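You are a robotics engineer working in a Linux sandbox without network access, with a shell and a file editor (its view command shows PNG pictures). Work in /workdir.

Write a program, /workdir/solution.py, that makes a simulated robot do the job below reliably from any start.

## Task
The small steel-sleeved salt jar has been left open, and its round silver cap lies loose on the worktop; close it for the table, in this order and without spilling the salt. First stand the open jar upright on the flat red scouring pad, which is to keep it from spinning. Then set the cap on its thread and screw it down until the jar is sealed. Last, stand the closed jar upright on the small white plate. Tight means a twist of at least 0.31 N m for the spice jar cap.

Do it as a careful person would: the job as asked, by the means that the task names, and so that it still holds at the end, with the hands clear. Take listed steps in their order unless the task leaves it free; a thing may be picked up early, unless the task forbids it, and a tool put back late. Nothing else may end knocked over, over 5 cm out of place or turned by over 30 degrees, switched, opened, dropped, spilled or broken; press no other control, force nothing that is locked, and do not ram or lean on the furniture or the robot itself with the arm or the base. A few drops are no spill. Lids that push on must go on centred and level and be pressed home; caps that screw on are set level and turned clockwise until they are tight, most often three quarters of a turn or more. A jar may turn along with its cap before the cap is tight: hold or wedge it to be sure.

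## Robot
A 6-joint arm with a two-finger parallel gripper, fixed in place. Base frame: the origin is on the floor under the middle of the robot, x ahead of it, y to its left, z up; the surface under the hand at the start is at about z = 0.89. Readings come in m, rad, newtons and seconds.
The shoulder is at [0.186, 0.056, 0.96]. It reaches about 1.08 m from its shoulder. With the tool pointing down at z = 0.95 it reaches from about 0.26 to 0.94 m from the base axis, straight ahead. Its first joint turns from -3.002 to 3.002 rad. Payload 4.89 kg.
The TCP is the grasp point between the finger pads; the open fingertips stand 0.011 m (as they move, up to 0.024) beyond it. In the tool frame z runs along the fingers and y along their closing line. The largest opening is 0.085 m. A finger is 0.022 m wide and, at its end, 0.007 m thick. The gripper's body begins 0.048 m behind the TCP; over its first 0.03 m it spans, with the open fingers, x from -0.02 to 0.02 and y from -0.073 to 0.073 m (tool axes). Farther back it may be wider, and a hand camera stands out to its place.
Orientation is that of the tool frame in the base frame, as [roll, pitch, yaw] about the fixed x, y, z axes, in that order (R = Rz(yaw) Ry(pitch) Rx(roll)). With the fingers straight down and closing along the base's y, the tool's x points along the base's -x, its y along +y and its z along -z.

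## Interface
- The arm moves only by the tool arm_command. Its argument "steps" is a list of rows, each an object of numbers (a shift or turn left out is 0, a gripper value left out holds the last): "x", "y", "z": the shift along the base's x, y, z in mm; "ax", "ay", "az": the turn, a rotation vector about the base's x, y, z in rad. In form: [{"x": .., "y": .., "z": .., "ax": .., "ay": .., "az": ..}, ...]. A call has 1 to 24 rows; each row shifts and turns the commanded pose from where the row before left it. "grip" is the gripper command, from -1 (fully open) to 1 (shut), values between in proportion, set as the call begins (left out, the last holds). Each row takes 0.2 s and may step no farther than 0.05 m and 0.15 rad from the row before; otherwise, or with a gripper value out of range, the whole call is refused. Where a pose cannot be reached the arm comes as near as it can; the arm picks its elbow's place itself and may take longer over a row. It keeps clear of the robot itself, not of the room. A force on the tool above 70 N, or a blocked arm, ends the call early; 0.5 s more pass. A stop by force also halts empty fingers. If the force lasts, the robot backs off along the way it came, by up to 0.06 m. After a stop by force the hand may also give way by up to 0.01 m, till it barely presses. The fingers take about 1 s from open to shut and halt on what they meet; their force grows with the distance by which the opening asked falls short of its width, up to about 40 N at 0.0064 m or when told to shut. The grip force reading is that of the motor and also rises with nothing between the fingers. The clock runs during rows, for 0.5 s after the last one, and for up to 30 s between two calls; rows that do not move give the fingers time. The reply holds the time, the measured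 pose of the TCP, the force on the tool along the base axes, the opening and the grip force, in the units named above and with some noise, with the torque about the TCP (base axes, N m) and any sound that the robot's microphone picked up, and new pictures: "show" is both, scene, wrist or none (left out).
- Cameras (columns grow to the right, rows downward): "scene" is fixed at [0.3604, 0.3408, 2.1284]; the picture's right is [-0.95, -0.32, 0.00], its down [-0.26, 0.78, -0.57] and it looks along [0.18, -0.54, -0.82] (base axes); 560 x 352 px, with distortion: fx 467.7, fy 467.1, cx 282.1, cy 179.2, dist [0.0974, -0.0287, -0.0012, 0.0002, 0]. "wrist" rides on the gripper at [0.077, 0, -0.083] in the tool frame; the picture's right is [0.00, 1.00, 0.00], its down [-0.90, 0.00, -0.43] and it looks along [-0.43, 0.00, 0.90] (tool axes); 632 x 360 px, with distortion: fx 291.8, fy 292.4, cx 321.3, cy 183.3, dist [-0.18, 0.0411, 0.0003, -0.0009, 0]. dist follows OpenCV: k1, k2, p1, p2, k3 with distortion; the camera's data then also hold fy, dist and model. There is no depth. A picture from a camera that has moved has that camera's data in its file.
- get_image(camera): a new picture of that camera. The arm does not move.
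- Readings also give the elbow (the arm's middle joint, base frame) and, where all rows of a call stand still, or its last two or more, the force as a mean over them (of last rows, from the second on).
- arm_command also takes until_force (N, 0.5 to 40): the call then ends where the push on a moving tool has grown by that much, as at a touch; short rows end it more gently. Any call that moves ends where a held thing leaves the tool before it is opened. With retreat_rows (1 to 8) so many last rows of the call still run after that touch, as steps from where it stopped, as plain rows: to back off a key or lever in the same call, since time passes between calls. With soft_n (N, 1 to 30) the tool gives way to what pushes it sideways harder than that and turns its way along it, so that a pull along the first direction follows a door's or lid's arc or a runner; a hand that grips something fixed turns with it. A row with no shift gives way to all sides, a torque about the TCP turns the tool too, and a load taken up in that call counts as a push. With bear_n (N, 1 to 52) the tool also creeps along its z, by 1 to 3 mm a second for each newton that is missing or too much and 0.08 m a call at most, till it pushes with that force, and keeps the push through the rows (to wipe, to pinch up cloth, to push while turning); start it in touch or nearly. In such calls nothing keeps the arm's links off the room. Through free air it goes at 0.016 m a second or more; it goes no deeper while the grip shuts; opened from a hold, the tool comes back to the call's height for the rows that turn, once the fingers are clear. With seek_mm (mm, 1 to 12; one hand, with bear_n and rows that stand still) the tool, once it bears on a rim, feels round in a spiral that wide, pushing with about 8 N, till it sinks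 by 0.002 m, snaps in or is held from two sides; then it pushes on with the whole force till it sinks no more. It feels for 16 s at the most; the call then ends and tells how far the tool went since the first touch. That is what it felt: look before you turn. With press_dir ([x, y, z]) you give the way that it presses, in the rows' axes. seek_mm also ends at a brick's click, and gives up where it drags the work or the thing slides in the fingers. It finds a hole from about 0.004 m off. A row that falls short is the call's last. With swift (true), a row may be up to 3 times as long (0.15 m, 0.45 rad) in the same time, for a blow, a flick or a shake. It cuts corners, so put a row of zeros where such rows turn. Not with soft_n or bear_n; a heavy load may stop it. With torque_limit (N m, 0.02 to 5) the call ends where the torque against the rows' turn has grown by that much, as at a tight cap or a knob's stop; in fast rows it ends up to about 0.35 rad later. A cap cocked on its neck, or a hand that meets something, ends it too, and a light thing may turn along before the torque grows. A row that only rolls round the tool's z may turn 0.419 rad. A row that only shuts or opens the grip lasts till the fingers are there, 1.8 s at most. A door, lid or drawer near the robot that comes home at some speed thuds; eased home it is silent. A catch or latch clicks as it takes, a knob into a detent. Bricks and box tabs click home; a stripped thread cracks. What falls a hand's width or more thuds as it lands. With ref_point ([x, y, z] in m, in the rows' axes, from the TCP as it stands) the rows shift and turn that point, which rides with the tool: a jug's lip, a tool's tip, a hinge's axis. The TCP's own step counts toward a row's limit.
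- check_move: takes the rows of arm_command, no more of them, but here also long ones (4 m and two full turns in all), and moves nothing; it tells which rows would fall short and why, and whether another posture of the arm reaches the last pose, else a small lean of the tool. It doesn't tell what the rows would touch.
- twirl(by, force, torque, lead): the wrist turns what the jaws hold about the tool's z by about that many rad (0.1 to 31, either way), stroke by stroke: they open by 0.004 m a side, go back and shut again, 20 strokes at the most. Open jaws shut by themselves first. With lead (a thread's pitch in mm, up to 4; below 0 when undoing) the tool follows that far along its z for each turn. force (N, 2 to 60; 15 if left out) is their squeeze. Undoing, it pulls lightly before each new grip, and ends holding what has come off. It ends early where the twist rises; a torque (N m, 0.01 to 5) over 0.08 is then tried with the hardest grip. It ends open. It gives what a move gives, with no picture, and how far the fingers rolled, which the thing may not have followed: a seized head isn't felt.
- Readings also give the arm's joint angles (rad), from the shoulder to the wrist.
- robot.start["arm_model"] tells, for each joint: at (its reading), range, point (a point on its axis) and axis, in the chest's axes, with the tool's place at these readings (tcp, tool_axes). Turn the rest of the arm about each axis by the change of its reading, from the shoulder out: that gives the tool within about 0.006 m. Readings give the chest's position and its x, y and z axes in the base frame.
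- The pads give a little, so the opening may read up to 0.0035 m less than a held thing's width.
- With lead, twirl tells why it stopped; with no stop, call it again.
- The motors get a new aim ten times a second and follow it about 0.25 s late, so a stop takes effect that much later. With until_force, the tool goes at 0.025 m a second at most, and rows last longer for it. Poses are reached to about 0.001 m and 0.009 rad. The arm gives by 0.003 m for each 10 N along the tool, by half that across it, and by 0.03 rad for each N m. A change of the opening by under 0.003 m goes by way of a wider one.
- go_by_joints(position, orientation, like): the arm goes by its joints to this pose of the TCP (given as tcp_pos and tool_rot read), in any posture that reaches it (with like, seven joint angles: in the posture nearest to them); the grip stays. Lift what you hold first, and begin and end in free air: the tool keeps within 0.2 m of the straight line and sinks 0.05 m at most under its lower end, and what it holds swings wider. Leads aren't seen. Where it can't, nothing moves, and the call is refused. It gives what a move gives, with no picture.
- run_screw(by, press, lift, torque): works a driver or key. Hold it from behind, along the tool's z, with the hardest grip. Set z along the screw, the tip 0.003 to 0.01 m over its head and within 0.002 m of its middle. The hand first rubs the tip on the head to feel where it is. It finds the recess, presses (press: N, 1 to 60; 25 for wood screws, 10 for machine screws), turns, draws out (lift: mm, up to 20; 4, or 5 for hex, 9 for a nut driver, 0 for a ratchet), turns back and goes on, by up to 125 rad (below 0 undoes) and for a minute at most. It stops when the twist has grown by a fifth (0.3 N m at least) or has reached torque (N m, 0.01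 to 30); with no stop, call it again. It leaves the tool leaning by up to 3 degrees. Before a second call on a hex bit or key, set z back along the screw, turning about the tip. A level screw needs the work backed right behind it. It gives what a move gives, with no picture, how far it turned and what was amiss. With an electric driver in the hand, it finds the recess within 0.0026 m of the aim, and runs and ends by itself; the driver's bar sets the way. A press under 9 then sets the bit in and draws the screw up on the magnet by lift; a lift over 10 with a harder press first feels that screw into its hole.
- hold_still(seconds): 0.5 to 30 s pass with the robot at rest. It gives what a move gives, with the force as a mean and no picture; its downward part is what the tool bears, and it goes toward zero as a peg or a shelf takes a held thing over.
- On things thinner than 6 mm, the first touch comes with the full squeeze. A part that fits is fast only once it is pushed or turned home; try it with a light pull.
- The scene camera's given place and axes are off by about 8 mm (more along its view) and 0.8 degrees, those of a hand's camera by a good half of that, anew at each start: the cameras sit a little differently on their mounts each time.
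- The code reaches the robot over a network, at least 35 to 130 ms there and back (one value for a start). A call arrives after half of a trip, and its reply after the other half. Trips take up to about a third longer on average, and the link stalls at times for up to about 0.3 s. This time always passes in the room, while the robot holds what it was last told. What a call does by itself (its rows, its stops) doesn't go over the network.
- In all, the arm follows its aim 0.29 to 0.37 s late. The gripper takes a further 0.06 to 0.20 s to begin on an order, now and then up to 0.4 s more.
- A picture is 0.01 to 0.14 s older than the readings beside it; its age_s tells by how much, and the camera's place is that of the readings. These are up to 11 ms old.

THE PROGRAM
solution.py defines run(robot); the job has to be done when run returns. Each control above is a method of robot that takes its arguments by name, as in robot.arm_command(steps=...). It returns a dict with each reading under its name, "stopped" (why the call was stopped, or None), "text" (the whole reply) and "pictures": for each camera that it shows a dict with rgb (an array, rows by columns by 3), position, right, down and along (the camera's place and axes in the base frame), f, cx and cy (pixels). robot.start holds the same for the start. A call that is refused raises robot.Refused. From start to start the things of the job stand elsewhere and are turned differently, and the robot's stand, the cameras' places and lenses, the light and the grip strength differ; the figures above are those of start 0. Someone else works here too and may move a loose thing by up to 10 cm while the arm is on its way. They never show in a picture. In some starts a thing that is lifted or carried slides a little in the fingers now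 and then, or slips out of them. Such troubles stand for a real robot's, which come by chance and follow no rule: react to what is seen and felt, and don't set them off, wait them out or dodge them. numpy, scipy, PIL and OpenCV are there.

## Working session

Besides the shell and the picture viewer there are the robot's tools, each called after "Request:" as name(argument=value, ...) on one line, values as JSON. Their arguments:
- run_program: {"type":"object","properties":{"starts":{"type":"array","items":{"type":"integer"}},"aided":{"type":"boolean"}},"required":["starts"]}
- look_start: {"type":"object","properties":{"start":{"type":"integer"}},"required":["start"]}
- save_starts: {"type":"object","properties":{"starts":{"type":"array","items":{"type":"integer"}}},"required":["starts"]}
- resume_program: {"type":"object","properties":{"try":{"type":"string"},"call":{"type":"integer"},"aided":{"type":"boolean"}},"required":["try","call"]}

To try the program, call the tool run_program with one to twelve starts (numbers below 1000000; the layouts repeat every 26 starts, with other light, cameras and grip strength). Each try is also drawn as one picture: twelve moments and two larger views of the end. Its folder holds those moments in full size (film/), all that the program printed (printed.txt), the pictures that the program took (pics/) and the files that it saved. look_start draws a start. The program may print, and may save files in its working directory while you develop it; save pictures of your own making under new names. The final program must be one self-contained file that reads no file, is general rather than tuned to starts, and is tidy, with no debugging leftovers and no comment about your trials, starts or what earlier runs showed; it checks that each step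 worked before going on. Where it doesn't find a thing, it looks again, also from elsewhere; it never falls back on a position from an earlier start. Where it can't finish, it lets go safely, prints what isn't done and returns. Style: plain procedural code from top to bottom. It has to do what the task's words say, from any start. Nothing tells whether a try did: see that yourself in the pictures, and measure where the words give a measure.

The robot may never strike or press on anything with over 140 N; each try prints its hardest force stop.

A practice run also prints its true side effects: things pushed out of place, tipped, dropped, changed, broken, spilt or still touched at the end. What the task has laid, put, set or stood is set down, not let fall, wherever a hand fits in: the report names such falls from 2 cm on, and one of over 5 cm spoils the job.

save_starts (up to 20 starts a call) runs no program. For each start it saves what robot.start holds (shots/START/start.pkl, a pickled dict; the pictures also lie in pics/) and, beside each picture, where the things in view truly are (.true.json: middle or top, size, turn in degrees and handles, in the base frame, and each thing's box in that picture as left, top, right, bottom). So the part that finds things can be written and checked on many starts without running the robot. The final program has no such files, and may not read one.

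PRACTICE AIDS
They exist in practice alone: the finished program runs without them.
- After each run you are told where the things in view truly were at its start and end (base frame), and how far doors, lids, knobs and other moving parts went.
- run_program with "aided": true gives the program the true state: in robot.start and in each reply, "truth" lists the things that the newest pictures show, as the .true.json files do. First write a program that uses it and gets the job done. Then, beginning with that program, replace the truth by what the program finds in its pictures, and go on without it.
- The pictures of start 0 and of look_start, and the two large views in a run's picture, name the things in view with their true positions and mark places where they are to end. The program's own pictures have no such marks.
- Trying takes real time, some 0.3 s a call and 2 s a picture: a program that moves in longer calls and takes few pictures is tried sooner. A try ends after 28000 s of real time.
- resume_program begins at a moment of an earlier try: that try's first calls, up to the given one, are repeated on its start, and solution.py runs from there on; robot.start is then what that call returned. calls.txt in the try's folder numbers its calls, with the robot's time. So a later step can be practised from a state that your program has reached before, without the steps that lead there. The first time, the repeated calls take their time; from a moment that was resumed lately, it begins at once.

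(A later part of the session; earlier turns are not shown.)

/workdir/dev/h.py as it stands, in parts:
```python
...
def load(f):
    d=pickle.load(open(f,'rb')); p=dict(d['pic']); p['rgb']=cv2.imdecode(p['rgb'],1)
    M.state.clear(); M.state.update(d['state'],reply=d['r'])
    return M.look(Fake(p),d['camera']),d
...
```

Request:
run_program(starts=[520,521,522,523,524,525,526,527,528,529,530,531])

```text
start 520: the program ran to its end; ended at 186 s after 128 calls; force stops 0; side effects: none; picture: runs/048_start520/film.png
truly, at the start (base frame, m): rock salt jar middle [0.947, -0.09, 0.938], turned 13.0 degrees; scouring pad middle [0.709, -0.354, 0.895], turned 23.0 degrees; side plate middle [0.442, -0.584, 0.9], turned 27.0 degrees; mug middle [0.68, 0.07, 0.937], turned 110.0 degrees; spice jar cap middle [0.59, -0.13, 0.897], turned -90.0 degrees; ladle middle [0.843, -0.114, 1.326], turned -38.0 degrees; serving spoon middle [0.846, -0.151, 1.323], turned -38.0 degrees; cereal bowl middle [0.69, 0.27, 0.921], turned -90.0 degrees; narrow turner middle [0.844, -0.199, 1.327], turned -38.0 degrees
truly, at the end (base frame, m): rock salt jar middle [0.443, -0.584, 0.944], turned -17.0 degrees; scouring pad middle [0.71, -0.358, 0.895], turned 23.0 degrees; side plate middle [0.442, -0.584, 0.9], turned 27.0 degrees; spice jar cap middle [0.443, -0.584, 1.0], turned -4.0 degrees
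truly, parts that move: sesame mill head turns from 0 (shut) to 360 (open) degrees: -0 at the start, -0 to -0 on the way, -0 at the end; pepper mill head turns from 0 (shut) to 360 (open) degrees: 0 at the start, 0 to 0 on the way, 0 at the end; cutlery drawer slides from 0 (shut) to 420 (open) mm: 0 at the start, 0 to 0 on the way, 0 at the end
The jar is closed and stands on the plate.

start 521: the program ran to its end; ended at 189 s after 127 calls; force stops 0; side effects: none; picture: runs/048_start521/film.png
truly, at the start (base frame, m): rock salt jar middle [0.907, -0.091, 0.938], turned 92.0 degrees; scouring pad middle [0.598, -0.296, 0.895], turned 175.0 degrees; side plate middle [0.414, -0.532, 0.9], turned -15.0 degrees; cereal bowl middle [0.64, 0.27, 0.921], turned -90.0 degrees; kitchen scale tare button middle [0.604, 0.405, 0.909], slid to -0.0 (shut 0.0, open 0.002); mug middle [0.63, 0.07, 0.937], turned 110.0 degrees; tumbler middle [0.75, 0.18, 0.936], turned -90.0 degrees; kitchen scale middle [0.69, 0.46, 0.899], turned -90.0 degrees; cutlery drawer middle [0.551, 0.227, 0.75], slid to 0.0 (shut 0.0, open 0.42); measuring jug middle [0.9, 0.2, 0.962], turned 90.0 degrees; sesame pinch pot middle [0.81, 0.06, 0.913], turned -90.0 degrees
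truly, at the end (base frame, m): rock salt jar middle [0.413, -0.532, 0.944], turned 49.0 degrees; scouring pad middle [0.599, -0.297, 0.895], turned 174.0 degrees; side plate middle [0.414, -0.532, 0.9], turned -15.0 degrees; spice jar cap middle [0.413, -0.532, 1.0], turned 145.0 degrees
truly, parts that move: kitchen scale tare button slides from 0 (shut) to 2 (open) mm: -0 at the start, -0 to -0 on the way, -0 at the end; cutlery drawer slides from 0 (shut) to 420 (open) mm: 0 at the start, 0 to 0 on the way, 0 at the end; pepper mill head turns from 0 (shut) to 360 (open) degrees: 0 at the start, 0 to 0 on the way, 0 at the end; sesame mill head turns from 0 (shut) to 360 (open) degrees: -0 at the start, -0 to -0 on the way, -0 at the end
The jar is closed and stands on the plate.

start 522: the program ran to its end; ended at 210 s after 126 calls; force stops 0; side effects: none; picture: runs/048_start522/film.png
truly, at the start (base frame, m): rock salt jar middle [0.948, -0.014, 0.938], turned 104.0 degrees; scouring pad middle [0.461, -0.149, 0.895], turned -67.0 degrees; side plate middle [0.673, -0.383, 0.9], turned -122.0 degrees; spice jar cap middle [0.59, -0.08, 0.897], turned -90.0 degrees; serving spoon middle [0.846, -0.101, 1.323], turned -38.0 degrees; narrow turner middle [0.844, -0.149, 1.327], turned -38.0 degrees; ladle middle [0.843, -0.064, 1.326], turned -38.0 degrees; wide turner middle [0.846, -0.194, 1.32], turned -38.0 degrees; wooden spatula middle [0.845, -0.245, 1.285], turned -38.0 degrees; mug middle [0.68, 0.12, 0.937], turned 110.0 degrees; palm scrubber middle [0.836, -0.282, 1.36], turned -150.0 degrees
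truly, at the end (base frame, m): rock salt jar middle [0.675, -0.381, 0.944], turned 52.0 degrees; scouring pad middle [0.463, -0.15, 0.895], turned -67.0 degrees; side plate middle [0.673, -0.383, 0.9], turned -122.0 degrees; spice jar cap middle [0.675, -0.381, 1.0], turned -77.0 degrees; wooden spatula middle [0.845, -0.245, 1.285], turned -38.0 degrees; wide turner middle [0.846, -0.194, 1.32], turned -38.0 degrees; mug middle [0.68, 0.12, 0.937], turned 110.0 degrees; palm scrubber middle [0.836, -0.282, 1.36], turned -150.0 degrees; narrow turner middle [0.844, -0.149, 1.327], turned -38.0 degrees
truly, parts that move: pepper mill head turns from 0 (shut) to 360 (open) degrees: 0 at the start, 0 to 0 on the way, 0 at the end; sesame mill head turns from 0 (shut) to 360 (open) degrees: -0 at the start, -0 to -0 on the way, -0 at the end
The jar is closed and stands on the plate.

start 523: the program ran to its end; ended at 246 s after 143 calls; force stops 0; side effects: none; picture: runs/048_start523/film.png
truly, at the start (base frame, m): rock salt jar middle [0.936, -0.07, 0.938], turned -100.0 degrees; scouring pad middle [0.441, -0.284, 0.895], turned 91.0 degrees; side plate middle [0.767, -0.571, 0.9], turned -150.0 degrees; spice jar cap middle [0.59, -0.13, 0.897], turned -90.0 degrees; ladle middle [0.843, -0.114, 1.326], turned -38.0 degrees; serving spoon middle [0.846, -0.151, 1.323], turned -38.0 degrees; narrow turner middle [0.844, -0.199, 1.327], turned -38.0 degrees; wide turner middle [0.846, -0.244, 1.32], turned -38.0 degrees; wooden spatula middle [0.845, -0.295, 1.285], turned -38.0 degrees; mug middle [0.68, 0.07, 0.937], turned 110.0 degrees; palm scrubber middle [0.836, -0.332, 1.36], turned -150.0 degrees; palm scrubber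 middle [0.854, -0.363, 1.352], turned -150.0 degrees; cotton glove middle [0.835, -0.434, 1.342], its own corners [[0.781, -0.384, 1.339], [0.797, -0.415, 1.267], [0.872, -0.476, 1.265], [0.861, -0.447, 1.436]], 22% lying open
truly, at the end (base frame, m): rock salt jar middle [0.766, -0.571, 0.944], turned -149.0 degrees; scouring pad middle [0.444, -0.287, 0.895], turned 90.0 degrees; side plate middle [0.767, -0.571, 0.9], turned -150.0 degrees; spice jar cap middle [0.766, -0.571, 1.0], turned 48.0 degrees; rubber glove middle [0.84, -0.55, 1.285], its own corners [[0.772, -0.511, 1.217], [0.775, -0.53, 1.226], [0.899, -0.584, 1.149], [0.875, -0.558, 1.449]], 15% lying open; wooden spatula middle [0.845, -0.295, 1.285], turned -38.0 degrees; rubber glove middle [0.862, -0.537, 1.285], its own corners [[0.796, -0.494, 1.217], [0.827, -0.529, 1.448], [0.926, -0.562, 1.149], [0.905, -0.544, 1.234]], 16% lying open; cotton glove middle [0.835, -0.434, 1.342], its own corners [[0.781, -0.384, 1.339], [0.797, -0.415, 1.267], [0.872, -0.476, 1.265], [0.861, -0.447, 1.436]], 22% lying open; palm scrubber middle [0.854, -0.363, 1.352], turned -150.0 degrees; palm scrubber middle [0.836, -0.332, 1.36], turned -150.0 degrees; wide turner middle [0.846, -0.244, 1.32], turned -38.0 degrees; cotton glove middle [0.867, -0.43, 1.342], its own corners [[0.83, -0.388, 1.265], [0.841, -0.417, 1.436], [0.921, -0.48, 1.339], [0.905, -0.449, 1.267]], 23% lying open; slotted wooden block middle [0.98, -0.475, 0.985], turned -90.0 degrees; sesame mill head middle [0.99, -0.307, 1.053], turned to -0.0 degrees (shut 0.0, open 360.0); narrow turner middle [0.844, -0.199, 1.327], turned -38.0 degrees; sesame mill middle [0.99, -0.307, 0.959], turned -90.0 degrees
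truly, parts that move: cutlery drawer slides from 0 (shut) to 420 (open) mm: 0 at the start, 0 to 0 on the way, 0 at the end; pepper mill head turns from 0 (shut) to 360 (open) degrees: 0 at the start, 0 to 0 on the way, 0 at the end; sesame mill head turns from 0 (shut) to 360 (open) degrees: -0 at the start, -0 to -0 on the way, -0 at the end; small tongs arm turns from 0 (shut) to 3 (open) degrees: -0 at the start, -0 to -0 on the way, -0 at the end
The jar is closed and stands on the plate.

start 524: the program ran to its end; ended at 192 s after 132 calls; force stops 0; side effects: none; picture: runs/048_start524/film.png
truly, at the start (base frame, m): rock salt jar middle [0.908, -0.046, 0.938], turned -65.0 degrees; scouring pad middle [0.75, -0.185, 0.895], turned 165.0 degrees; side plate middle [0.429, -0.462, 0.9], turned 128.0 degrees
truly, at the end (base frame, m): rock salt jar middle [0.428, -0.464, 0.944], turned -137.0 degrees; scouring pad middle [0.75, -0.185, 0.895], turned 165.0 degrees; side plate middle [0.429, -0.462, 0.9], turned 128.0 degrees; spice jar cap middle [0.428, -0.464, 1.0], turned -53.0 degrees
truly, parts that move: pepper mill head turns from 0 (shut) to 360 (open) degrees: 0 at the start, 0 to 0 on the way, 0 at the end; sesame mill head turns from 0 (shut) to 360 (open) degrees: -0 at the start, -0 to -0 on the way, -0 at the end
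The jar is closed and stands on the plate.

start 525: the program ran to its end; ended at 218 s after 128 calls; force stops 0; side effects: none; picture: runs/048_start525/film.png
truly, at the start (base frame, m): rock salt jar middle [0.885, -0.143, 0.938], turned -58.0 degrees; scouring pad middle [0.421, -0.315, 0.895], turned 70.0 degrees; side plate middle [0.597, -0.613, 0.9], turned -107.0 degrees; ladle middle [0.793, -0.164, 1.326], turned -38.0 degrees; mug middle [0.63, 0.02, 0.937], turned 110.0 degrees; serving spoon middle [0.796, -0.201, 1.323], turned -38.0 degrees; narrow turner middle [0.794, -0.249, 1.327], turned -38.0 degrees; spice jar cap middle [0.54, -0.18, 0.897], turned -90.0 degrees; wide turner middle [0.796, -0.294, 1.32], turned -38.0 degrees
truly, at the end (base frame, m): rock salt jar middle [0.596, -0.614, 0.944], turned -99.0 degrees; scouring pad middle [0.42, -0.317, 0.895], turned 69.0 degrees; side plate middle [0.597, -0.613, 0.9], turned -107.0 degrees; spice jar cap middle [0.596, -0.614, 1.0], turned -82.0 degrees; wooden spatula middle [0.795, -0.345, 1.285], turned -38.0 degrees; rubber glove middle [0.79, -0.599, 1.285], its own corners [[0.722, -0.561, 1.217], [0.725, -0.58, 1.226], [0.849, -0.634, 1.149], [0.825, -0.607, 1.449]], 15% lying open; cotton glove middle [0.785, -0.484, 1.342], its own corners [[0.731, -0.434, 1.339], [0.747, -0.465, 1.267], [0.822, -0.526, 1.265], [0.811, -0.497, 1.436]], 22% lying open; palm scrubber middle [0.786, -0.382, 1.36], turned -150.0 degrees; wide turner middle [0.796, -0.294, 1.32], turned -38.0 degrees; rubber glove middle [0.812, -0.586, 1.285], its own corners [[0.746, -0.544, 1.217], [0.777, -0.579, 1.448], [0.876, -0.611, 1.149], [0.855, -0.593, 1.234]], 16% lying open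; palm scrubber middle [0.804, -0.413, 1.352], turned -150.0 degrees
truly, parts that move: cutlery drawer slides from 0 (shut) to 420 (open) mm: 0 at the start, 0 to 0 on the way, 0 at the end; kitchen scale tare button slides from 0 (shut) to 2 (open) mm: -0 at the start, -0 to -0 on the way, -0 at the end; pepper mill head turns from 0 (shut) to 360 (open) degrees: 0 at the start, 0 to 0 on the way, 0 at the end; sesame mill head turns from 0 (shut) to 360 (open) degrees: -0 at the start, -0 to -0 on the way, -0 at the end; small tongs arm turns from 0 (shut) to 3 (open) degrees: -0 at the start, -0 to -0 on the way, -0 at the end
The jar is closed and stands on the plate.

start 526: the program ran to its end; ended at 191 s after 121 calls; force stops 0; side effects: none; picture: runs/048_start526/film.png
truly, at the start (base frame, m): rock salt jar middle [0.936, -0.148, 0.938], turned -80.0 degrees; scouring pad middle [0.456, -0.321, 0.895], turned -8.0 degrees; side plate middle [0.515, -0.575, 0.9], turned 107.0 degrees; mug middle [0.68, 0.02, 0.937], turned 110.0 degrees; ladle middle [0.843, -0.164, 1.326], turned -38.0 degrees; spice jar cap middle [0.59, -0.18, 0.897], turned -90.0 degrees; serving spoon middle [0.846, -0.201, 1.323], turned -38.0 degrees; narrow turner middle [0.844, -0.249, 1.327], turned -38.0 degrees; wide turner middle [0.846, -0.294, 1.32], turned -38.0 degrees; cereal bowl middle [0.69, 0.22, 0.921], turned -90.0 degrees; tumbler middle [0.8, 0.13, 0.936], turned -90.0 degrees; sesame pinch pot middle [0.86, 0.01, 0.913], turned -90.0 degrees; wooden spatula middle [0.845, -0.345, 1.285], turned -38.0 degrees
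truly, at the end (base frame, m): rock salt jar middle [0.514, -0.575, 0.944], turned -124.0 degrees; scouring pad middle [0.458, -0.326, 0.895], turned -8.0 degrees; side plate middle [0.515, -0.575, 0.9], turned 107.0 degrees; spice jar cap middle [0.514, -0.575, 1.0], turned 38.0 degrees
truly, parts that move: kitchen scale tare button slides from 0 (shut) to 2 (open) mm: -0 at the start, -0 to -0 on the way, -0 at the end; pepper mill head turns from 0 (shut) to 360 (open) degrees: 0 at the start, 0 to 0 on the way, 0 at the end; sesame mill head turns from 0 (shut) to 360 (open) degrees: -0 at the start, -0 to -0 on the way, -0 at the end
The jar is closed and stands on the plate.

start 527: the program ran to its end; ended at 226 s after 148 calls; force stops 0; side effects: none; picture: runs/048_start527/film.png
truly, at the start (base frame, m): rock salt jar middle [0.69, -0.674, 0.938], turned 101.0 degrees; scouring pad middle [0.309, -0.556, 0.895], turned 73.0 degrees; side plate middle [0.176, -0.876, 0.9], turned -21.0 degrees; spice jar cap middle [0.361, -0.403, 0.897], turned -135.0 degrees; wooden spatula middle [0.424, -0.7, 1.285], turned -83.0 degrees; wide turner middle [0.461, -0.665, 1.32], turned -83.0 degrees; narrow turner middle [0.492, -0.632, 1.327], turned -83.0 degrees; serving spoon middle [0.527, -0.599, 1.323], turned -83.0 degrees; palm scrubber middle [0.392, -0.72, 1.36], turned 165.0 degrees; ladle middle [0.551, -0.571, 1.326], turned -83.0 degrees; palm scrubber middle [0.383, -0.754, 1.352], turned 165.0 degrees; cotton glove middle [0.319, -0.791, 1.342], its own corners [[0.316, -0.718, 1.339], [0.306, -0.751, 1.267], [0.316, -0.847, 1.265], [0.329, -0.819, 1.436]], 22% lying open; mug middle [0.566, -0.325, 0.937],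 turned 65.0 degrees
truly, at the end (base frame, m): rock salt jar middle [0.177, -0.876, 0.944], turned 67.0 degrees; scouring pad middle [0.31, -0.559, 0.895], turned 73.0 degrees; side plate middle [0.176, -0.876, 0.9], turned -21.0 degrees; spice jar cap middle [0.177, -0.876, 1.0], turned 91.0 degrees; rubber glove middle [0.241, -0.877, 1.285], its own corners [[0.22, -0.801, 1.217], [0.209, -0.817, 1.226], [0.258, -0.942, 1.149], [0.26, -0.907, 1.449]], 15% lying open; rubber glove middle [0.266, -0.883, 1.285], its own corners [[0.25, -0.806, 1.217], [0.246, -0.853, 1.448], [0.293, -0.945, 1.149], [0.291, -0.918, 1.234]], 16% lying open; wooden spatula middle [0.424, -0.7, 1.285], turned -83.0 degrees; cotton glove middle [0.319, -0.791, 1.342], its own corners [[0.316, -0.718, 1.339], [0.306, -0.751, 1.267], [0.316, -0.847, 1.265], [0.329, -0.819, 1.436]], 22% lying open; palm scrubber middle [0.383, -0.754, 1.352], turned 165.0 degrees; slotted wooden block middle [0.393, -0.923, 0.985], turned -135.0 degrees; palm scrubber middle [0.392, -0.72, 1.36], turned 165.0 degrees; cotton glove middle [0.344, -0.811, 1.342], its own corners [[0.348, -0.755, 1.265], [0.335, -0.783, 1.436], [0.347, -0.885, 1.339], [0.358, -0.851, 1.267]], 23% lying open; wide turner middle [0.461, -0.665, 1.32], turned -83.0 degrees; sesame mill head middle [0.519, -0.811, 1.053], turned to -0.0 degrees (shut 0.0, open 360.0); sesame mill middle [0.519, -0.811, 0.959], turned -135.0 degrees; narrow turner middle [0.492, -0.632, 1.327], turned -83.0 degrees
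truly, parts that move: pepper mill head turns from 0 (shut) to 360 (open) degrees: 0 at the start, 0 to 0 on the way, 0 at the end; sesame mill head turns from 0 (shut) to 360 (open) degrees: -0 at the start, -0 to -0 on the way, -0 at the end; small tongs arm turns from 0 (shut) to 3 (open) degrees: -0 at the start, -0 to -0 on the way, -0 at the end
The jar is closed and stands on the plate.

start 528: the program ran to its end; ended at 187 s after 125 calls; force stops 0; side effects: none; picture: runs/048_start528/film.png
truly, at the start (base frame, m): rock salt jar middle [0.948, -0.064, 0.938], turned -92.0 degrees; scouring pad middle [0.648, -0.337, 0.895], turned -23.0 degrees; side plate middle [0.746, -0.551, 0.9], turned -59.0 degrees; cereal bowl middle [0.64, 0.32, 0.921], turned -90.0 degrees; mug middle [0.63, 0.12, 0.937], turned 110.0 degrees; kitchen scale tare button middle [0.604, 0.455, 0.909], slid to -0.0 (shut 0.0, open 0.002); tumbler middle [0.75, 0.23, 0.936], turned -90.0 degrees; kitchen scale middle [0.69, 0.51, 0.899], turned -90.0 degrees; cutlery drawer middle [0.551, 0.277, 0.75], slid to 0.0 (shut 0.0, open 0.42); sesame pinch pot middle [0.81, 0.11, 0.913], turned -90.0 degrees
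truly, at the end (base frame, m): rock salt jar middle [0.746, -0.55, 0.944], turned -105.0 degrees; scouring pad middle [0.648, -0.342, 0.895], turned -24.0 degrees; side plate middle [0.746, -0.551, 0.9], turned -59.0 degrees; spice jar cap middle [0.746, -0.55, 1.0], turned -5.0 degrees; rubber glove middle [0.79, -0.5, 1.285], its own corners [[0.722, -0.461, 1.217], [0.725, -0.48, 1.226], [0.849, -0.534, 1.149], [0.825, -0.508, 1.449]], 15% lying open; rubber glove middle [0.812, -0.487, 1.285], its own corners [[0.746, -0.444, 1.217], [0.777, -0.479, 1.448], [0.876, -0.512, 1.149], [0.855, -0.494, 1.234]], 16% lying open; wooden spatula middle [0.795, -0.245, 1.285], turned -38.0 degrees; cotton glove middle [0.785, -0.384, 1.342], its own corners [[0.731, -0.334, 1.339], [0.747, -0.365, 1.267], [0.822, -0.426, 1.265], [0.811, -0.397, 1.436]], 22% lying open; palm scrubber middle [0.804, -0.313, 1.352], turned -150.0 degrees; slotted wooden block middle [0.93, -0.425, 0.985], turned -90.0 degrees; palm scrubber middle [0.786, -0.282, 1.36], turned -150.0 degrees; cotton glove middle [0.817, -0.38, 1.342], its own corners [[0.78, -0.338, 1.265], [0.791, -0.367, 1.436], [0.871, -0.43, 1.339], [0.855, -0.399, 1.267]], 23% lying open; wide turner middle [0.796, -0.194, 1.32], turned -38.0 degrees; sesame mill head middle [0.94, -0.257, 1.053], turned to -0.0 degrees (shut 0.0, open 360.0); sesame mill middle [0.94, -0.257, 0.959], turned -90.0 degrees; narrow turner middle [0.794, -0.149, 1.327], turned -38.0 degrees
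truly, parts that move: kitchen scale tare button slides from 0 (shut) to 2 (open) mm: -0 at the start, -0 to -0 on the way, -0 at the end; cutlery drawer slides from 0 (shut) to 420 (open) mm: 0 at the start, 0 to 0 on the way, 0 at the end; sesame mill head turns from 0 (shut) to 360 (open) degrees: -0 at the start, -0 to -0 on the way, -0 at the end; pepper mill head turns from 0 (shut) to 360 (open) degrees: 0 at the start, 0 to 0 on the way, 0 at the end; small tongs arm turns from 0 (shut) to 3 (open) degrees: -0 at the start, -0 to -0 on the way, -0 at the end; long tongs arm turns from 0 (shut) to 4 (open) degrees: -0 at the start, -0 to -0 on the way, -0 at the end
The jar is closed and stands on the plate.

start 529: the program ran to its end; ended at 243 s after 150 calls; force stops 0; side effects: none; picture: runs/048_start529/film.png
truly, at the start (base frame, m): rock salt jar middle [1.019, -0.105, 0.938], turned 143.0 degrees; scouring pad middle [0.423, -0.173, 0.895], turned 47.0 degrees; side plate middle [0.69, -0.538, 0.9], turned -139.0 degrees; spice jar cap middle [0.59, -0.13, 0.897], turned -90.0 degrees; narrow turner middle [0.844, -0.199, 1.327], turned -38.0 degrees; serving spoon middle [0.846, -0.151, 1.323], turned -38.0 degrees; ladle middle [0.843, -0.114, 1.326], turned -38.0 degrees; wide turner middle [0.846, -0.244, 1.32], turned -38.0 degrees; wooden spatula middle [0.845, -0.295, 1.285], turned -38.0 degrees; mug middle [0.68, 0.07, 0.937], turned 110.0 degrees; palm scrubber middle [0.836, -0.332, 1.36], turned -150.0 degrees; palm scrubber middle [0.854, -0.363, 1.352], turned -150.0 degrees
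truly, at the end (base frame, m): rock salt jar middle [0.688, -0.536, 0.944], turned 139.0 degrees; scouring pad middle [0.422, -0.175, 0.895], turned 46.0 degrees; side plate middle [0.69, -0.538, 0.9], turned -139.0 degrees; spice jar cap middle [0.688, -0.536, 1.0], turned -23.0 degrees; wooden spatula middle [0.845, -0.295, 1.285], turned -38.0 degrees; rubber glove middle [0.84, -0.55, 1.285], its own corners [[0.772, -0.511, 1.217], [0.775, -0.53, 1.226], [0.899, -0.584, 1.149], [0.875, -0.558, 1.449]], 15% lying open; cotton glove middle [0.835, -0.434, 1.342], its own corners [[0.781, -0.384, 1.339], [0.797, -0.415, 1.267], [0.872, -0.476, 1.265], [0.861, -0.447, 1.436]], 22% lying open; palm scrubber middle [0.836, -0.332, 1.36], turned -150.0 degrees; wide turner middle [0.846, -0.244, 1.32], turned -38.0 degrees; rubber glove middle [0.862, -0.537, 1.285], its own corners [[0.796, -0.494, 1.217], [0.827, -0.529, 1.448], [0.926, -0.562, 1.149], [0.905, -0.544, 1.234]], 16% lying open; palm scrubber middle [0.854, -0.363, 1.352], turned -150.0 degrees; cotton glove middle [0.867, -0.43, 1.342], its own corners [[0.83, -0.388, 1.265], [0.841, -0.417, 1.436], [0.921, -0.48, 1.339], [0.905, -0.449, 1.267]], 23% lying open
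truly, parts that move: cutlery drawer slides from 0 (shut) to 420 (open) mm: 0 at the start, 0 to 0 on the way, 0 at the end; pepper mill head turns from 0 (shut) to 360 (open) degrees: 0 at the start, 0 to 0 on the way, 0 at the end; sesame mill head turns from 0 (shut) to 360 (open) degrees: -0 at the start, -0 to -0 on the way, -0 at the end; strip light switch turns from -5 (shut) to 5 (open) degrees: 5 at the start, 5 to 5 on the way, 5 at the end; small tongs arm turns from 0 (shut) to 3 (open) degrees: -0 at the start, -0 to -0 on the way, -0 at the end
The jar is closed and stands on the plate.

start 530: the program ran to its end; ended at 212 s after 141 calls; force stops 0; side effects: none; picture: runs/048_start530/film.png
truly, at the start (base frame, m): rock salt jar middle [0.937, -0.096, 0.938], turned 133.0 degrees; scouring pad middle [0.724, -0.427, 0.895], turned -17.0 degrees; side plate middle [0.481, -0.491, 0.9], turned 21.0 degrees; mug middle [0.63, 0.07, 0.937], turned 110.0 degrees; ladle middle [0.793, -0.114, 1.326], turned -38.0 degrees; spice jar cap middle [0.54, -0.13, 0.897], turned -90.0 degrees; serving spoon middle [0.796, -0.151, 1.323], turned -38.0 degrees; narrow turner middle [0.794, -0.199, 1.327], turned -38.0 degrees; wide turner middle [0.796, -0.244, 1.32], turned -38.0 degrees; cereal bowl middle [0.64, 0.27, 0.921], turned -90.0 degrees; tumbler middle [0.75, 0.18, 0.936], turned -90.0 degrees
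truly, at the end (base frame, m): rock salt jar middle [0.483, -0.489, 0.944], turned 91.0 degrees; scouring pad middle [0.723, -0.429, 0.895], turned -17.0 degrees; side plate middle [0.481, -0.491, 0.9], turned 21.0 degrees; spice jar cap middle [0.483, -0.489, 1.0], turned -10.0 degrees
truly, parts that move: sesame mill head turns from 0 (shut) to 360 (open) degrees: -0 at the start, -0 to -0 on the way, -0 at the end; pepper mill head turns from 0 (shut) to 360 (open) degrees: 0 at the start, 0 to 0 on the way, 0 at the end; cutlery drawer slides from 0 (shut) to 420 (open) mm: 0 at the start, 0 to 0 on the way, 0 at the end; strip light switch turns from -5 (shut) to 5 (open) degrees: 5 at the start, 5 to 5 on the way, 5 at the end
The jar is closed and stands on the plate.

start 531: the program ran to its end; ended at 247 s after 166 calls; force stops 0; side effects: ladle was pushed out of place; picture: runs/048_start531/film.png
truly, at the start (base frame, m): rock salt jar middle [1.011, -0.009, 0.938], turned -22.0 degrees; scouring pad middle [0.743, -0.123, 0.895], turned -12.0 degrees; side plate middle [0.677, -0.573, 0.9], turned 106.0 degrees; spice jar cap middle [0.59, -0.08, 0.897], turned -90.0 degrees; mug middle [0.68, 0.12, 0.937], turned 110.0 degrees; ladle middle [0.843, -0.064, 1.326], turned -38.0 degrees; serving spoon middle [0.846, -0.101, 1.323], turned -38.0 degrees; narrow turner middle [0.844, -0.149, 1.327], turned -38.0 degrees; wide turner middle [0.846, -0.194, 1.32], turned -38.0 degrees; wooden spatula middle [0.845, -0.245, 1.285], turned -38.0 degrees
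truly, at the end (base frame, m): rock salt jar middle [0.678, -0.572, 0.944], turned -75.0 degrees; scouring pad middle [0.744, -0.124, 0.895], turned -13.0 degrees; side plate middle [0.677, -0.573, 0.9], turned 106.0 degrees; spice jar cap middle [0.678, -0.572, 1.0], turned 41.0 degrees; rubber glove middle [0.84, -0.5, 1.285], its own corners [[0.772, -0.461, 1.217], [0.775, -0.48, 1.226], [0.899, -0.534, 1.149], [0.875, -0.508, 1.449]], 15% lying open; rubber glove middle [0.862, -0.487, 1.285], its own corners [[0.796, -0.444, 1.217], [0.827, -0.479, 1.448], [0.926, -0.512, 1.149], [0.905, -0.494, 1.234]], 16% lying open; cotton glove middle [0.835, -0.384, 1.342], its own corners [[0.781, -0.334, 1.339], [0.797, -0.365, 1.267], [0.872, -0.426, 1.265], [0.861, -0.397, 1.436]], 22% lying open; wooden spatula middle [0.845, -0.245, 1.285], turned -38.0 degrees; palm scrubber middle [0.836, -0.282, 1.36], turned -150.0 degrees; cotton glove middle [0.867, -0.38, 1.342], its own corners [[0.83, -0.338, 1.265], [0.841, -0.367, 1.436], [0.921, -0.43, 1.339], [0.905, -0.399, 1.267]], 23% lying open
truly, parts that move: pepper mill head turns from 0 (shut) to 360 (open) degrees: 0 at the start, 0 to 0 on the way, 0 at the end; sesame mill head turns from 0 (shut) to 360 (open) degrees: -0 at the start, -0 to -0 on the way, -0 at the end; long tongs arm turns from 0 (shut) to 4 (open) degrees: -0 at the start, -0 to -0 on the way, -0 at the end
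The jar is closed and stands on the plate.
```

View /workdir/runs/048_start531/film.png

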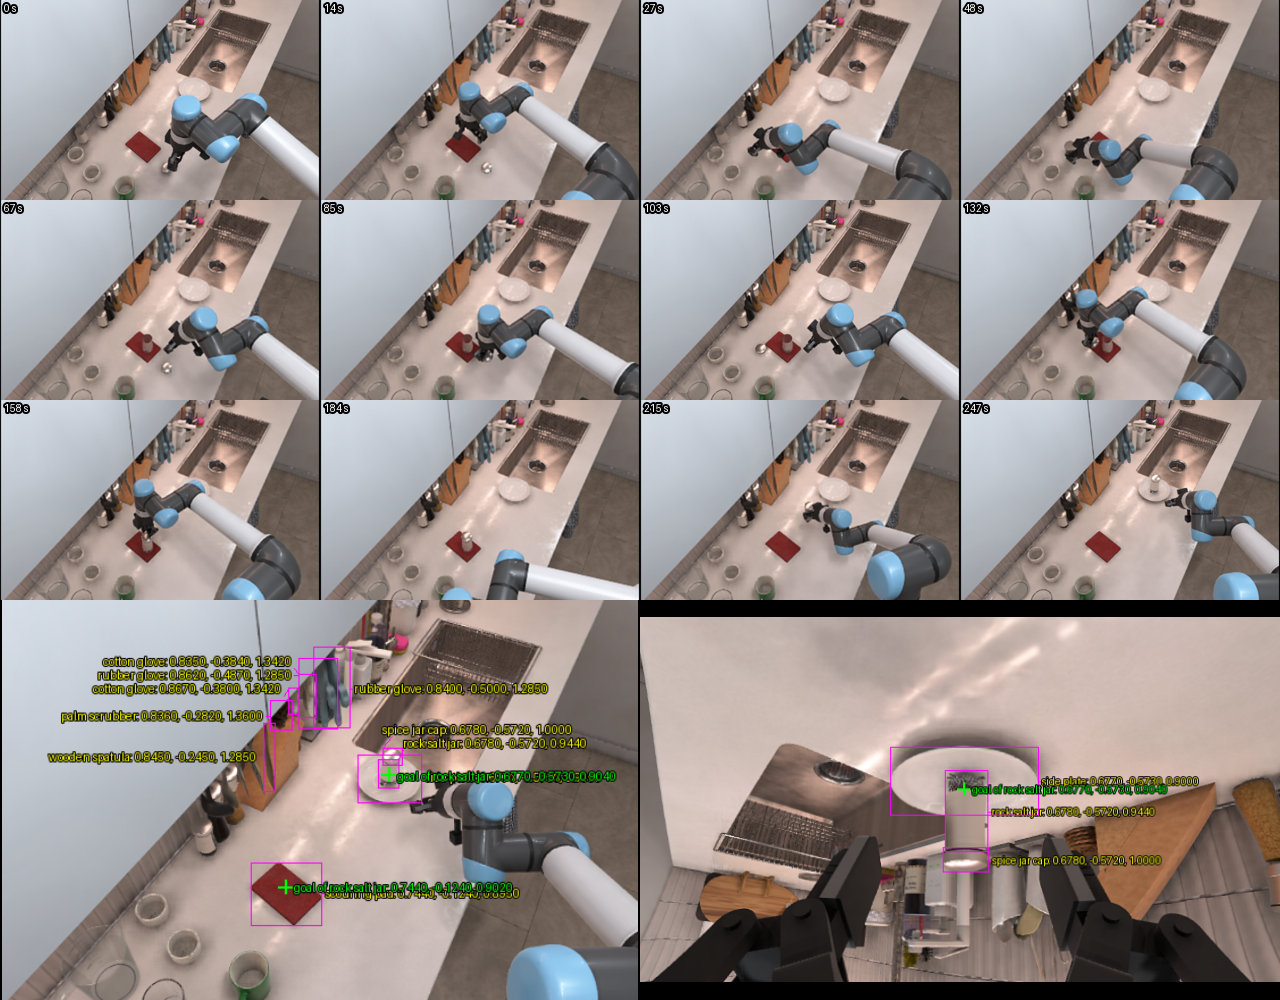

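```bash
cd /workdir/runs/048_start531; ls; ls film pics | head -120; cut -c1-200 calls.txt | head -170
```

```text
calls.txt
film
film.png
pics
printed.txt
solution.py
film:
00_0s.png
01_14s.png
02_27s.png
03_48s.png
04_67s.png
05_85s.png
06_103s.png
07_132s.png
08_158s.png
09_184s.png
10_215s.png
11_247s.png

pics:
000_scene.json
000_scene.png
000_wrist.json
000_wrist.png
002_wrist.json
002_wrist.png
003_scene.json
003_scene.png
005_wrist.json
005_wrist.png
006_wrist.json
006_wrist.png
009_wrist.json
009_wrist.png
011_wrist.json
011_wrist.png
014_wrist.json
014_wrist.png
015_scene.json
015_scene.png
017_wrist.json
017_wrist.png
020_wrist.json
020_wrist.png
022_wrist.json
022_wrist.png
024_wrist.json
024_wrist.png
028_wrist.json
028_wrist.png
030_wrist.json
030_wrist.png
033_wrist.json
033_wrist.png
038_wrist.json
038_wrist.png
040_wrist.json
040_wrist.png
043_wrist.json
043_wrist.png
045_wrist.json
045_wrist.png
048_wrist.json
048_wrist.png
050_wrist.json
050_wrist.png
059_wrist.json
059_wrist.png
061_wrist.json
061_wrist.png
063_wrist.json
063_wrist.png
067_wrist.json
067_wrist.png
069_wrist.json
069_wrist.png
078_wrist.json
078_wrist.png
085_wrist.json
085_wrist.png
087_wrist.json
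087_wrist.png
089_wrist.json
089_wrist.png
091_wrist.json
091_wrist.png
092_scene.json
092_scene.png
094_wrist.json
094_wrist.png
096_wrist.json
096_wrist.png
100_wrist.json
100_wrist.png
102_wrist.json
102_wrist.png
114_wrist.json
114_wrist.png
126_wrist.json
126_wrist.png
138_scene.json
138_scene.png
140_wrist.json
140_wrist.png
142_wrist.json
142_wrist.png
145_wrist.json
145_wrist.png
147_wrist.json
147_wrist.png
149_wrist.json
149_wrist.png
151_wrist.json
151_wrist.png
155_wrist.json
155_wrist.png
157_wrist.json
157_wrist.png
159_wrist.json
159_wrist.png
163_wrist.json
163_wrist.png
165_wrist.json
165_wrist.png
167_wrist.json
1 1.3 s arm_command
2 1.4 s get_image
3 1.7 s get_image
4 3.8 s arm_command
5 3.9 s get_image
6 4.1 s get_image
7 7.5 s arm_command
8 7.5 s get_image
9 10.7 s arm_command
10 10.7 s get_image
11 14.3 s arm_command
12 14.3 s get_image
13 15.1 s get_image
14 19.5 s arm_command
15 19.6 s get_image
16 21.4 s arm_command
17 21.5 s get_image
18 23.2 s arm_command
19 23.2 s get_image
20 25.8 s arm_command
21 25.8 s get_image
22 27.2 s arm_command
23 28.9 s arm_command
24 29.0 s get_image
25 30.7 s arm_command
26 30.8 s get_image
27 32.9 s arm_command
28 33.0 s get_image
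29 35.4 s arm_command
30 37.3 s arm_command
31 40.0 s arm_command
32 40.1 s get_image
33 43.9 s arm_command
34 43.9 s get_image
35 47.7 s arm_command
36 47.7 s get_image
37 51.0 s arm_command
38 51.1 s get_image
39 54.4 s arm_command
40 54.5 s get_image
41 57.8 s arm_command
42 57.8 s get_image
43 59.3 s arm_command
44 61.5 s arm_command
45 62.8 s arm_command
46 64.1 s arm_command
47 65.4 s arm_command
48 67.1 s arm_command
49 67.1 s get_image
50 68.8 s arm_command
51 68.8 s get_image
52 71.1 s arm_command
53 71.1 s get_image
54 72.2 s arm_command
55 73.5 s arm_command
56 73.5 s get_image
57 75.2 s arm_command
58 75.3 s get_image
59 78.3 s arm_command
60 80.5 s arm_command
61 81.5 s arm_command
62 82.8 s arm_command
63 84.7 s arm_command
64 88.8 s arm_command
65 88.8 s get_image
66 90.6 s arm_command
67 92.5 s arm_command
68 93.6 s arm_command
69 97.5 s arm_command
70 97.5 s get_image
71 99.2 s arm_command
72 99.3 s get_image
73 101.1 s arm_command
74 101.2 s get_image
75 102.6 s arm_command
76 102.6 s get_image
77 102.8 s get_image
78 104.7 s arm_command
79 104.8 s get_image
80 107.1 s arm_command
81 107.2 s get_image
82 108.1 s arm_command
83 113.4 s arm_command
84 113.5 s get_image
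85 115.3 s arm_command
86 115.3 s get_image
87 118.2 s arm_command
88 119.3 s arm_command
89 120.4 s arm_command
90 122.4 s arm_command
91 123.5 s arm_command
92 124.5 s arm_command
93 126.5 s arm_command
94 131.9 s arm_command
95 135.2 s arm_command
96 135.3 s get_image
97 137.3 s arm_command
98 138.4 s arm_command
99 140.4 s arm_command
100 145.8 s arm_command
101 147.6 s arm_command
102 148.8 s arm_command
103 149.9 s arm_command
104 155.4 s arm_command
105 156.3 s arm_command
106 156.4 s get_image
107 158.2 s arm_command
108 159.5 s arm_command
109 161.6 s arm_command
110 164.2 s arm_command
111 168.3 s arm_command
112 170.0 s arm_command
113 171.0 s arm_command
114 172.3 s arm_command
115 173.8 s arm_command
116 173.8 s get_image
117 176.2 s arm_command
118 176.2 s get_image
119 179.3 s arm_command
120 179.3 s get_image
121 183.7 s arm_command
122 183.8 s get_image
123 187.4 s arm_command
124 187.4 s get_image
125 190.6 s arm_command
126 190.7 s get_image
127 193.3 s arm_command
128 193.4 s get_image
129 194.8 s arm_command
130 196.3 s arm_command
131 196.4 s get_image
132 198.1 s arm_command
133 198.1 s get_image
134 200.1 s arm_command
135 200.4 s get_image
136 203.0 s arm_command
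137 204.7 s arm_command
138 204.7 s get_image
139 208.2 s arm_command
140 208.3 s get_image
141 211.9 s arm_command
142 211.9 s get_image
143 215.5 s arm_command
144 215.5 s get_image
145 219.1 s arm_command
146 219.1 s get_image
147 222.7 s arm_command
148 222.7 s get_image
149 225.2 s arm_command
150 225.3 s get_image
151 226.9 s arm_command
152 226.9 s get_image
153 230.2 s arm_command
154 230.2 s get_image
155 233.5 s arm_command
156 233.6 s get_image
157 235.8 s arm_command
158 238.0 s arm_command
159 239.3 s arm_command
160 240.6 s arm_command
161 241.9 s arm_command
162 244.2 s arm_command
163 244.2 s get_image
164 245.9 s arm_command
165 245.9 s get_image
166 247.0 s arm_command
```

```bash
cd /workdir/runs/048_start531; python3 - <<'E'
import cv2,numpy as np,json
fs=['pics/069_wrist','pics/078_wrist','pics/085_wrist','pics/087_wrist','pics/092_scene','pics/094_wrist','pics/096_wrist','pics/100_wrist','pics/102_wrist']
ims=[]
for f in fs:
    im=cv2.resize(cv2.imread(f+'.png'),(560,320)); cv2.putText(im,f,(5,20),0,0.6,(0,255,255),2); ims.append(im)
    print(f,json.load(open(f+'.json')).get('position'))
cv2.imwrite('/workdir/dev/z.jpg',np.vstack([np.hstack(ims[i:i+3]) for i in (0,3,6)]))
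E
cat /workdir/dev/debug.py; cat /workdir/dev/clr.py | head -70
```

```text
pics/069_wrist [0.5179, -0.0561, 1.0369]
pics/078_wrist [0.7161, -0.1447, 1.1151]
pics/085_wrist [0.4712, -0.0729, 1.1661]
pics/087_wrist [0.4413, -0.0707, 1.0735]
pics/092_scene [0.3541, 0.3909, 2.037]
pics/094_wrist [0.4989, 0.0005, 1.1992]
pics/096_wrist [0.4713, -0.0297, 1.1524]
pics/100_wrist [0.8946, -0.0196, 1.1319]
pics/102_wrist [0.8973, -0.0207, 1.0372]


# ---- development wrapper (not part of the final program)
import pickle, sys, time, traceback
def note(*a):
    with open('log.txt','a') as f: print(*a,file=f)
def r3(a,k=4): return None if a is None else ' '.join(f'{x:.{k}f}' for x in np.ravel(a))
TRUTH={}; COUNT=[0]
class Spy:
    def __init__(s,robot): s.robot=robot; s.Refused=robot.Refused; s.start=robot.start
    def truth(s,r):
        for t in r.get('truth') or []:
            n={'rock salt jar':'jar','scouring pad':'pad','side plate':'plate','spice jar cap':'cap','peppercorn jar':'pcorn'}.get(t['name'])
            if n=='cap' and 'pcorn' in TRUTH and apart(t['centre'],TRUTH['pcorn']['centre'])<0.02: continue
            if n=='cap' and t['centre'][2]>0.98 and np.hypot(*t['centre'][:2])>0.92: continue
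            if n:
                if n not in TRUTH or TRUTH[n]['centre']!=t['centre'] or TRUTH[n]['yaw']!=t['yaw']: note('    T',n,r3(t['centre'],3),t['yaw'],t['tilt'])
                TRUTH[n]=t
    def arm_command(s,steps,**o):
        r=s.robot.arm_command(steps=steps,**o); f=sys._getframe(2); who=f.f_code.co_name
        if who in('move','grip','touch_down'): who=f.f_back.f_code.co_name+'.'+who[0]
        heard=[l for l in r['text'].split('\n') if l.startswith('heard')]
        state['reply']=r
        note(f"{r['time_s']:.1f} {who} n{len(steps)} | {r3(r['tcp_pos'])} | {r3(attitude(),3)} | F {r3(r['ft_force'],1)} Tz {r['wrist_torque'][2]} w {r['opening']} g {r['grasp_force']} q7 {r['joint angles'][6]}",(r['stopped'] or '')[:70],*heard)
        return r
    def get_image(s,camera):
        r=s.robot.get_image(camera=camera); s.truth(r); COUNT[0]+=1; tag=sys._getframe(2).f_code.co_name
        p=dict(r['pictures'][camera]); p['rgb']=cv2.imencode('.png',p['rgb'])[1]
        pickle.dump(dict(pic=p,T=dict(TRUTH),state={k:v for k,v in state.items() if k!='reply'},camera=camera,r={k:v for k,v in state['reply'].items() if k not in('pictures','truth','text')}),open(f'{COUNT[0]:02d}_{tag}.pkl','wb'))
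        note('  pic',COUNT[0],tag,camera)
        return r
def traced(name):
    f=globals()[name]
    def g(*a,**k):
        out=f(*a,**k); kind=''
        if name=='find' and a[0].get('origin') is not None and sys._getframe(1).f_code.co_name=='follow_jar' and 'righted' in sys._getframe(1).f_locals:
            ALL.clear(); return out
        if name=='find_held': kind='JAR' if a[1] is LOW_SLEEVE else 'CAP'
        if name in('find','sharpen'): kind=[n for n in('JAR','MOUTH','CAP','PLATE','BOWL') if globals()[n]['outline'] is a[1]['outline']][0]
        if name=='sharpen':
            if kind!='BOWL': ALL.append(out)
            return out
        if name=='find': LAST[0]=max([f for b,f in ALL if out is None or b is out]+[0])
        if name=='find_held': LAST[0]=outline_fit(a[0],held_at(out)[None],a[1])[0]
        ALL.clear()
        note('    ',name,kind,r3(out),f'fit {LAST[0]:.2f}' if kind else '')
        return out
    globals()[name]=g
LAST=[0]; ALL=[]
for _n in('find','sharpen','find_held','follow_jar','find_pad','find_front_edge','clear_heading'): traced(_n)
_run=run
def run(robot):
    try: _run(Spy(robot))
    except Exception: print(traceback.format_exc()[-1500:])
    note('mount',r3(state['mount']))
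import sys,glob,numpy as np
from kin import *
import main as M
for d in sorted(glob.glob(f'/workdir/runs/{sys.argv[1]}_start*'),key=lambda s:int(s.split('start')[-1])):
    s=int(d.split('start')[-1])
    if s%26==7: continue
    L=open(d+'/log.txt').read().split('\n'); cap=None; P=[]
    for l in L:
        p=l.split()
        if not p: continue
        if p[0]=='T' and p[1]=='cap' and cap is None: cap=np.array([float(p[2]),float(p[3]),0])
        if p[0]=='find' and p[1]=='CAP' and p[2]!='None' and cap is None: cap=np.array([float(p[2]),float(p[3]),0])
        if p[0][0].isdigit() and '|' in l:
            q=l.split('|'); P.append((p[1],np.array(list(map(float,q[1].split()+q[2].split()))),float(l.split(' w ')[1].split()[0])))
    sh=np.round((np.array([0.54,-0.13,0])-cap)/0.05)*0.05
    best={}
    for (n0,a,w0),(n1,b,w1) in zip(P,P[1:]):
        for t in np.linspace(0.2,1,5):
            x=a+(b-a)*t
            S,K=spheres(x[:3]+sh,M.axes_for(x[3],x[4]),w1/2,(sh[0],sh[1],0))
            if S is None: continue
            c=clear(S)
            if c[2]=='top' and c[1]=='fing': continue
            k=(n1.split('.')[0],c[1],c[2])
            best[k]=min(best.get(k,9),c[0])
    print(s,' | '.join(f"{1000*v:.0f} {'/'.join(k)}" for k,v in sorted(best.items(),key=lambda kv:kv[1])[:4] if v<0.03))
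```

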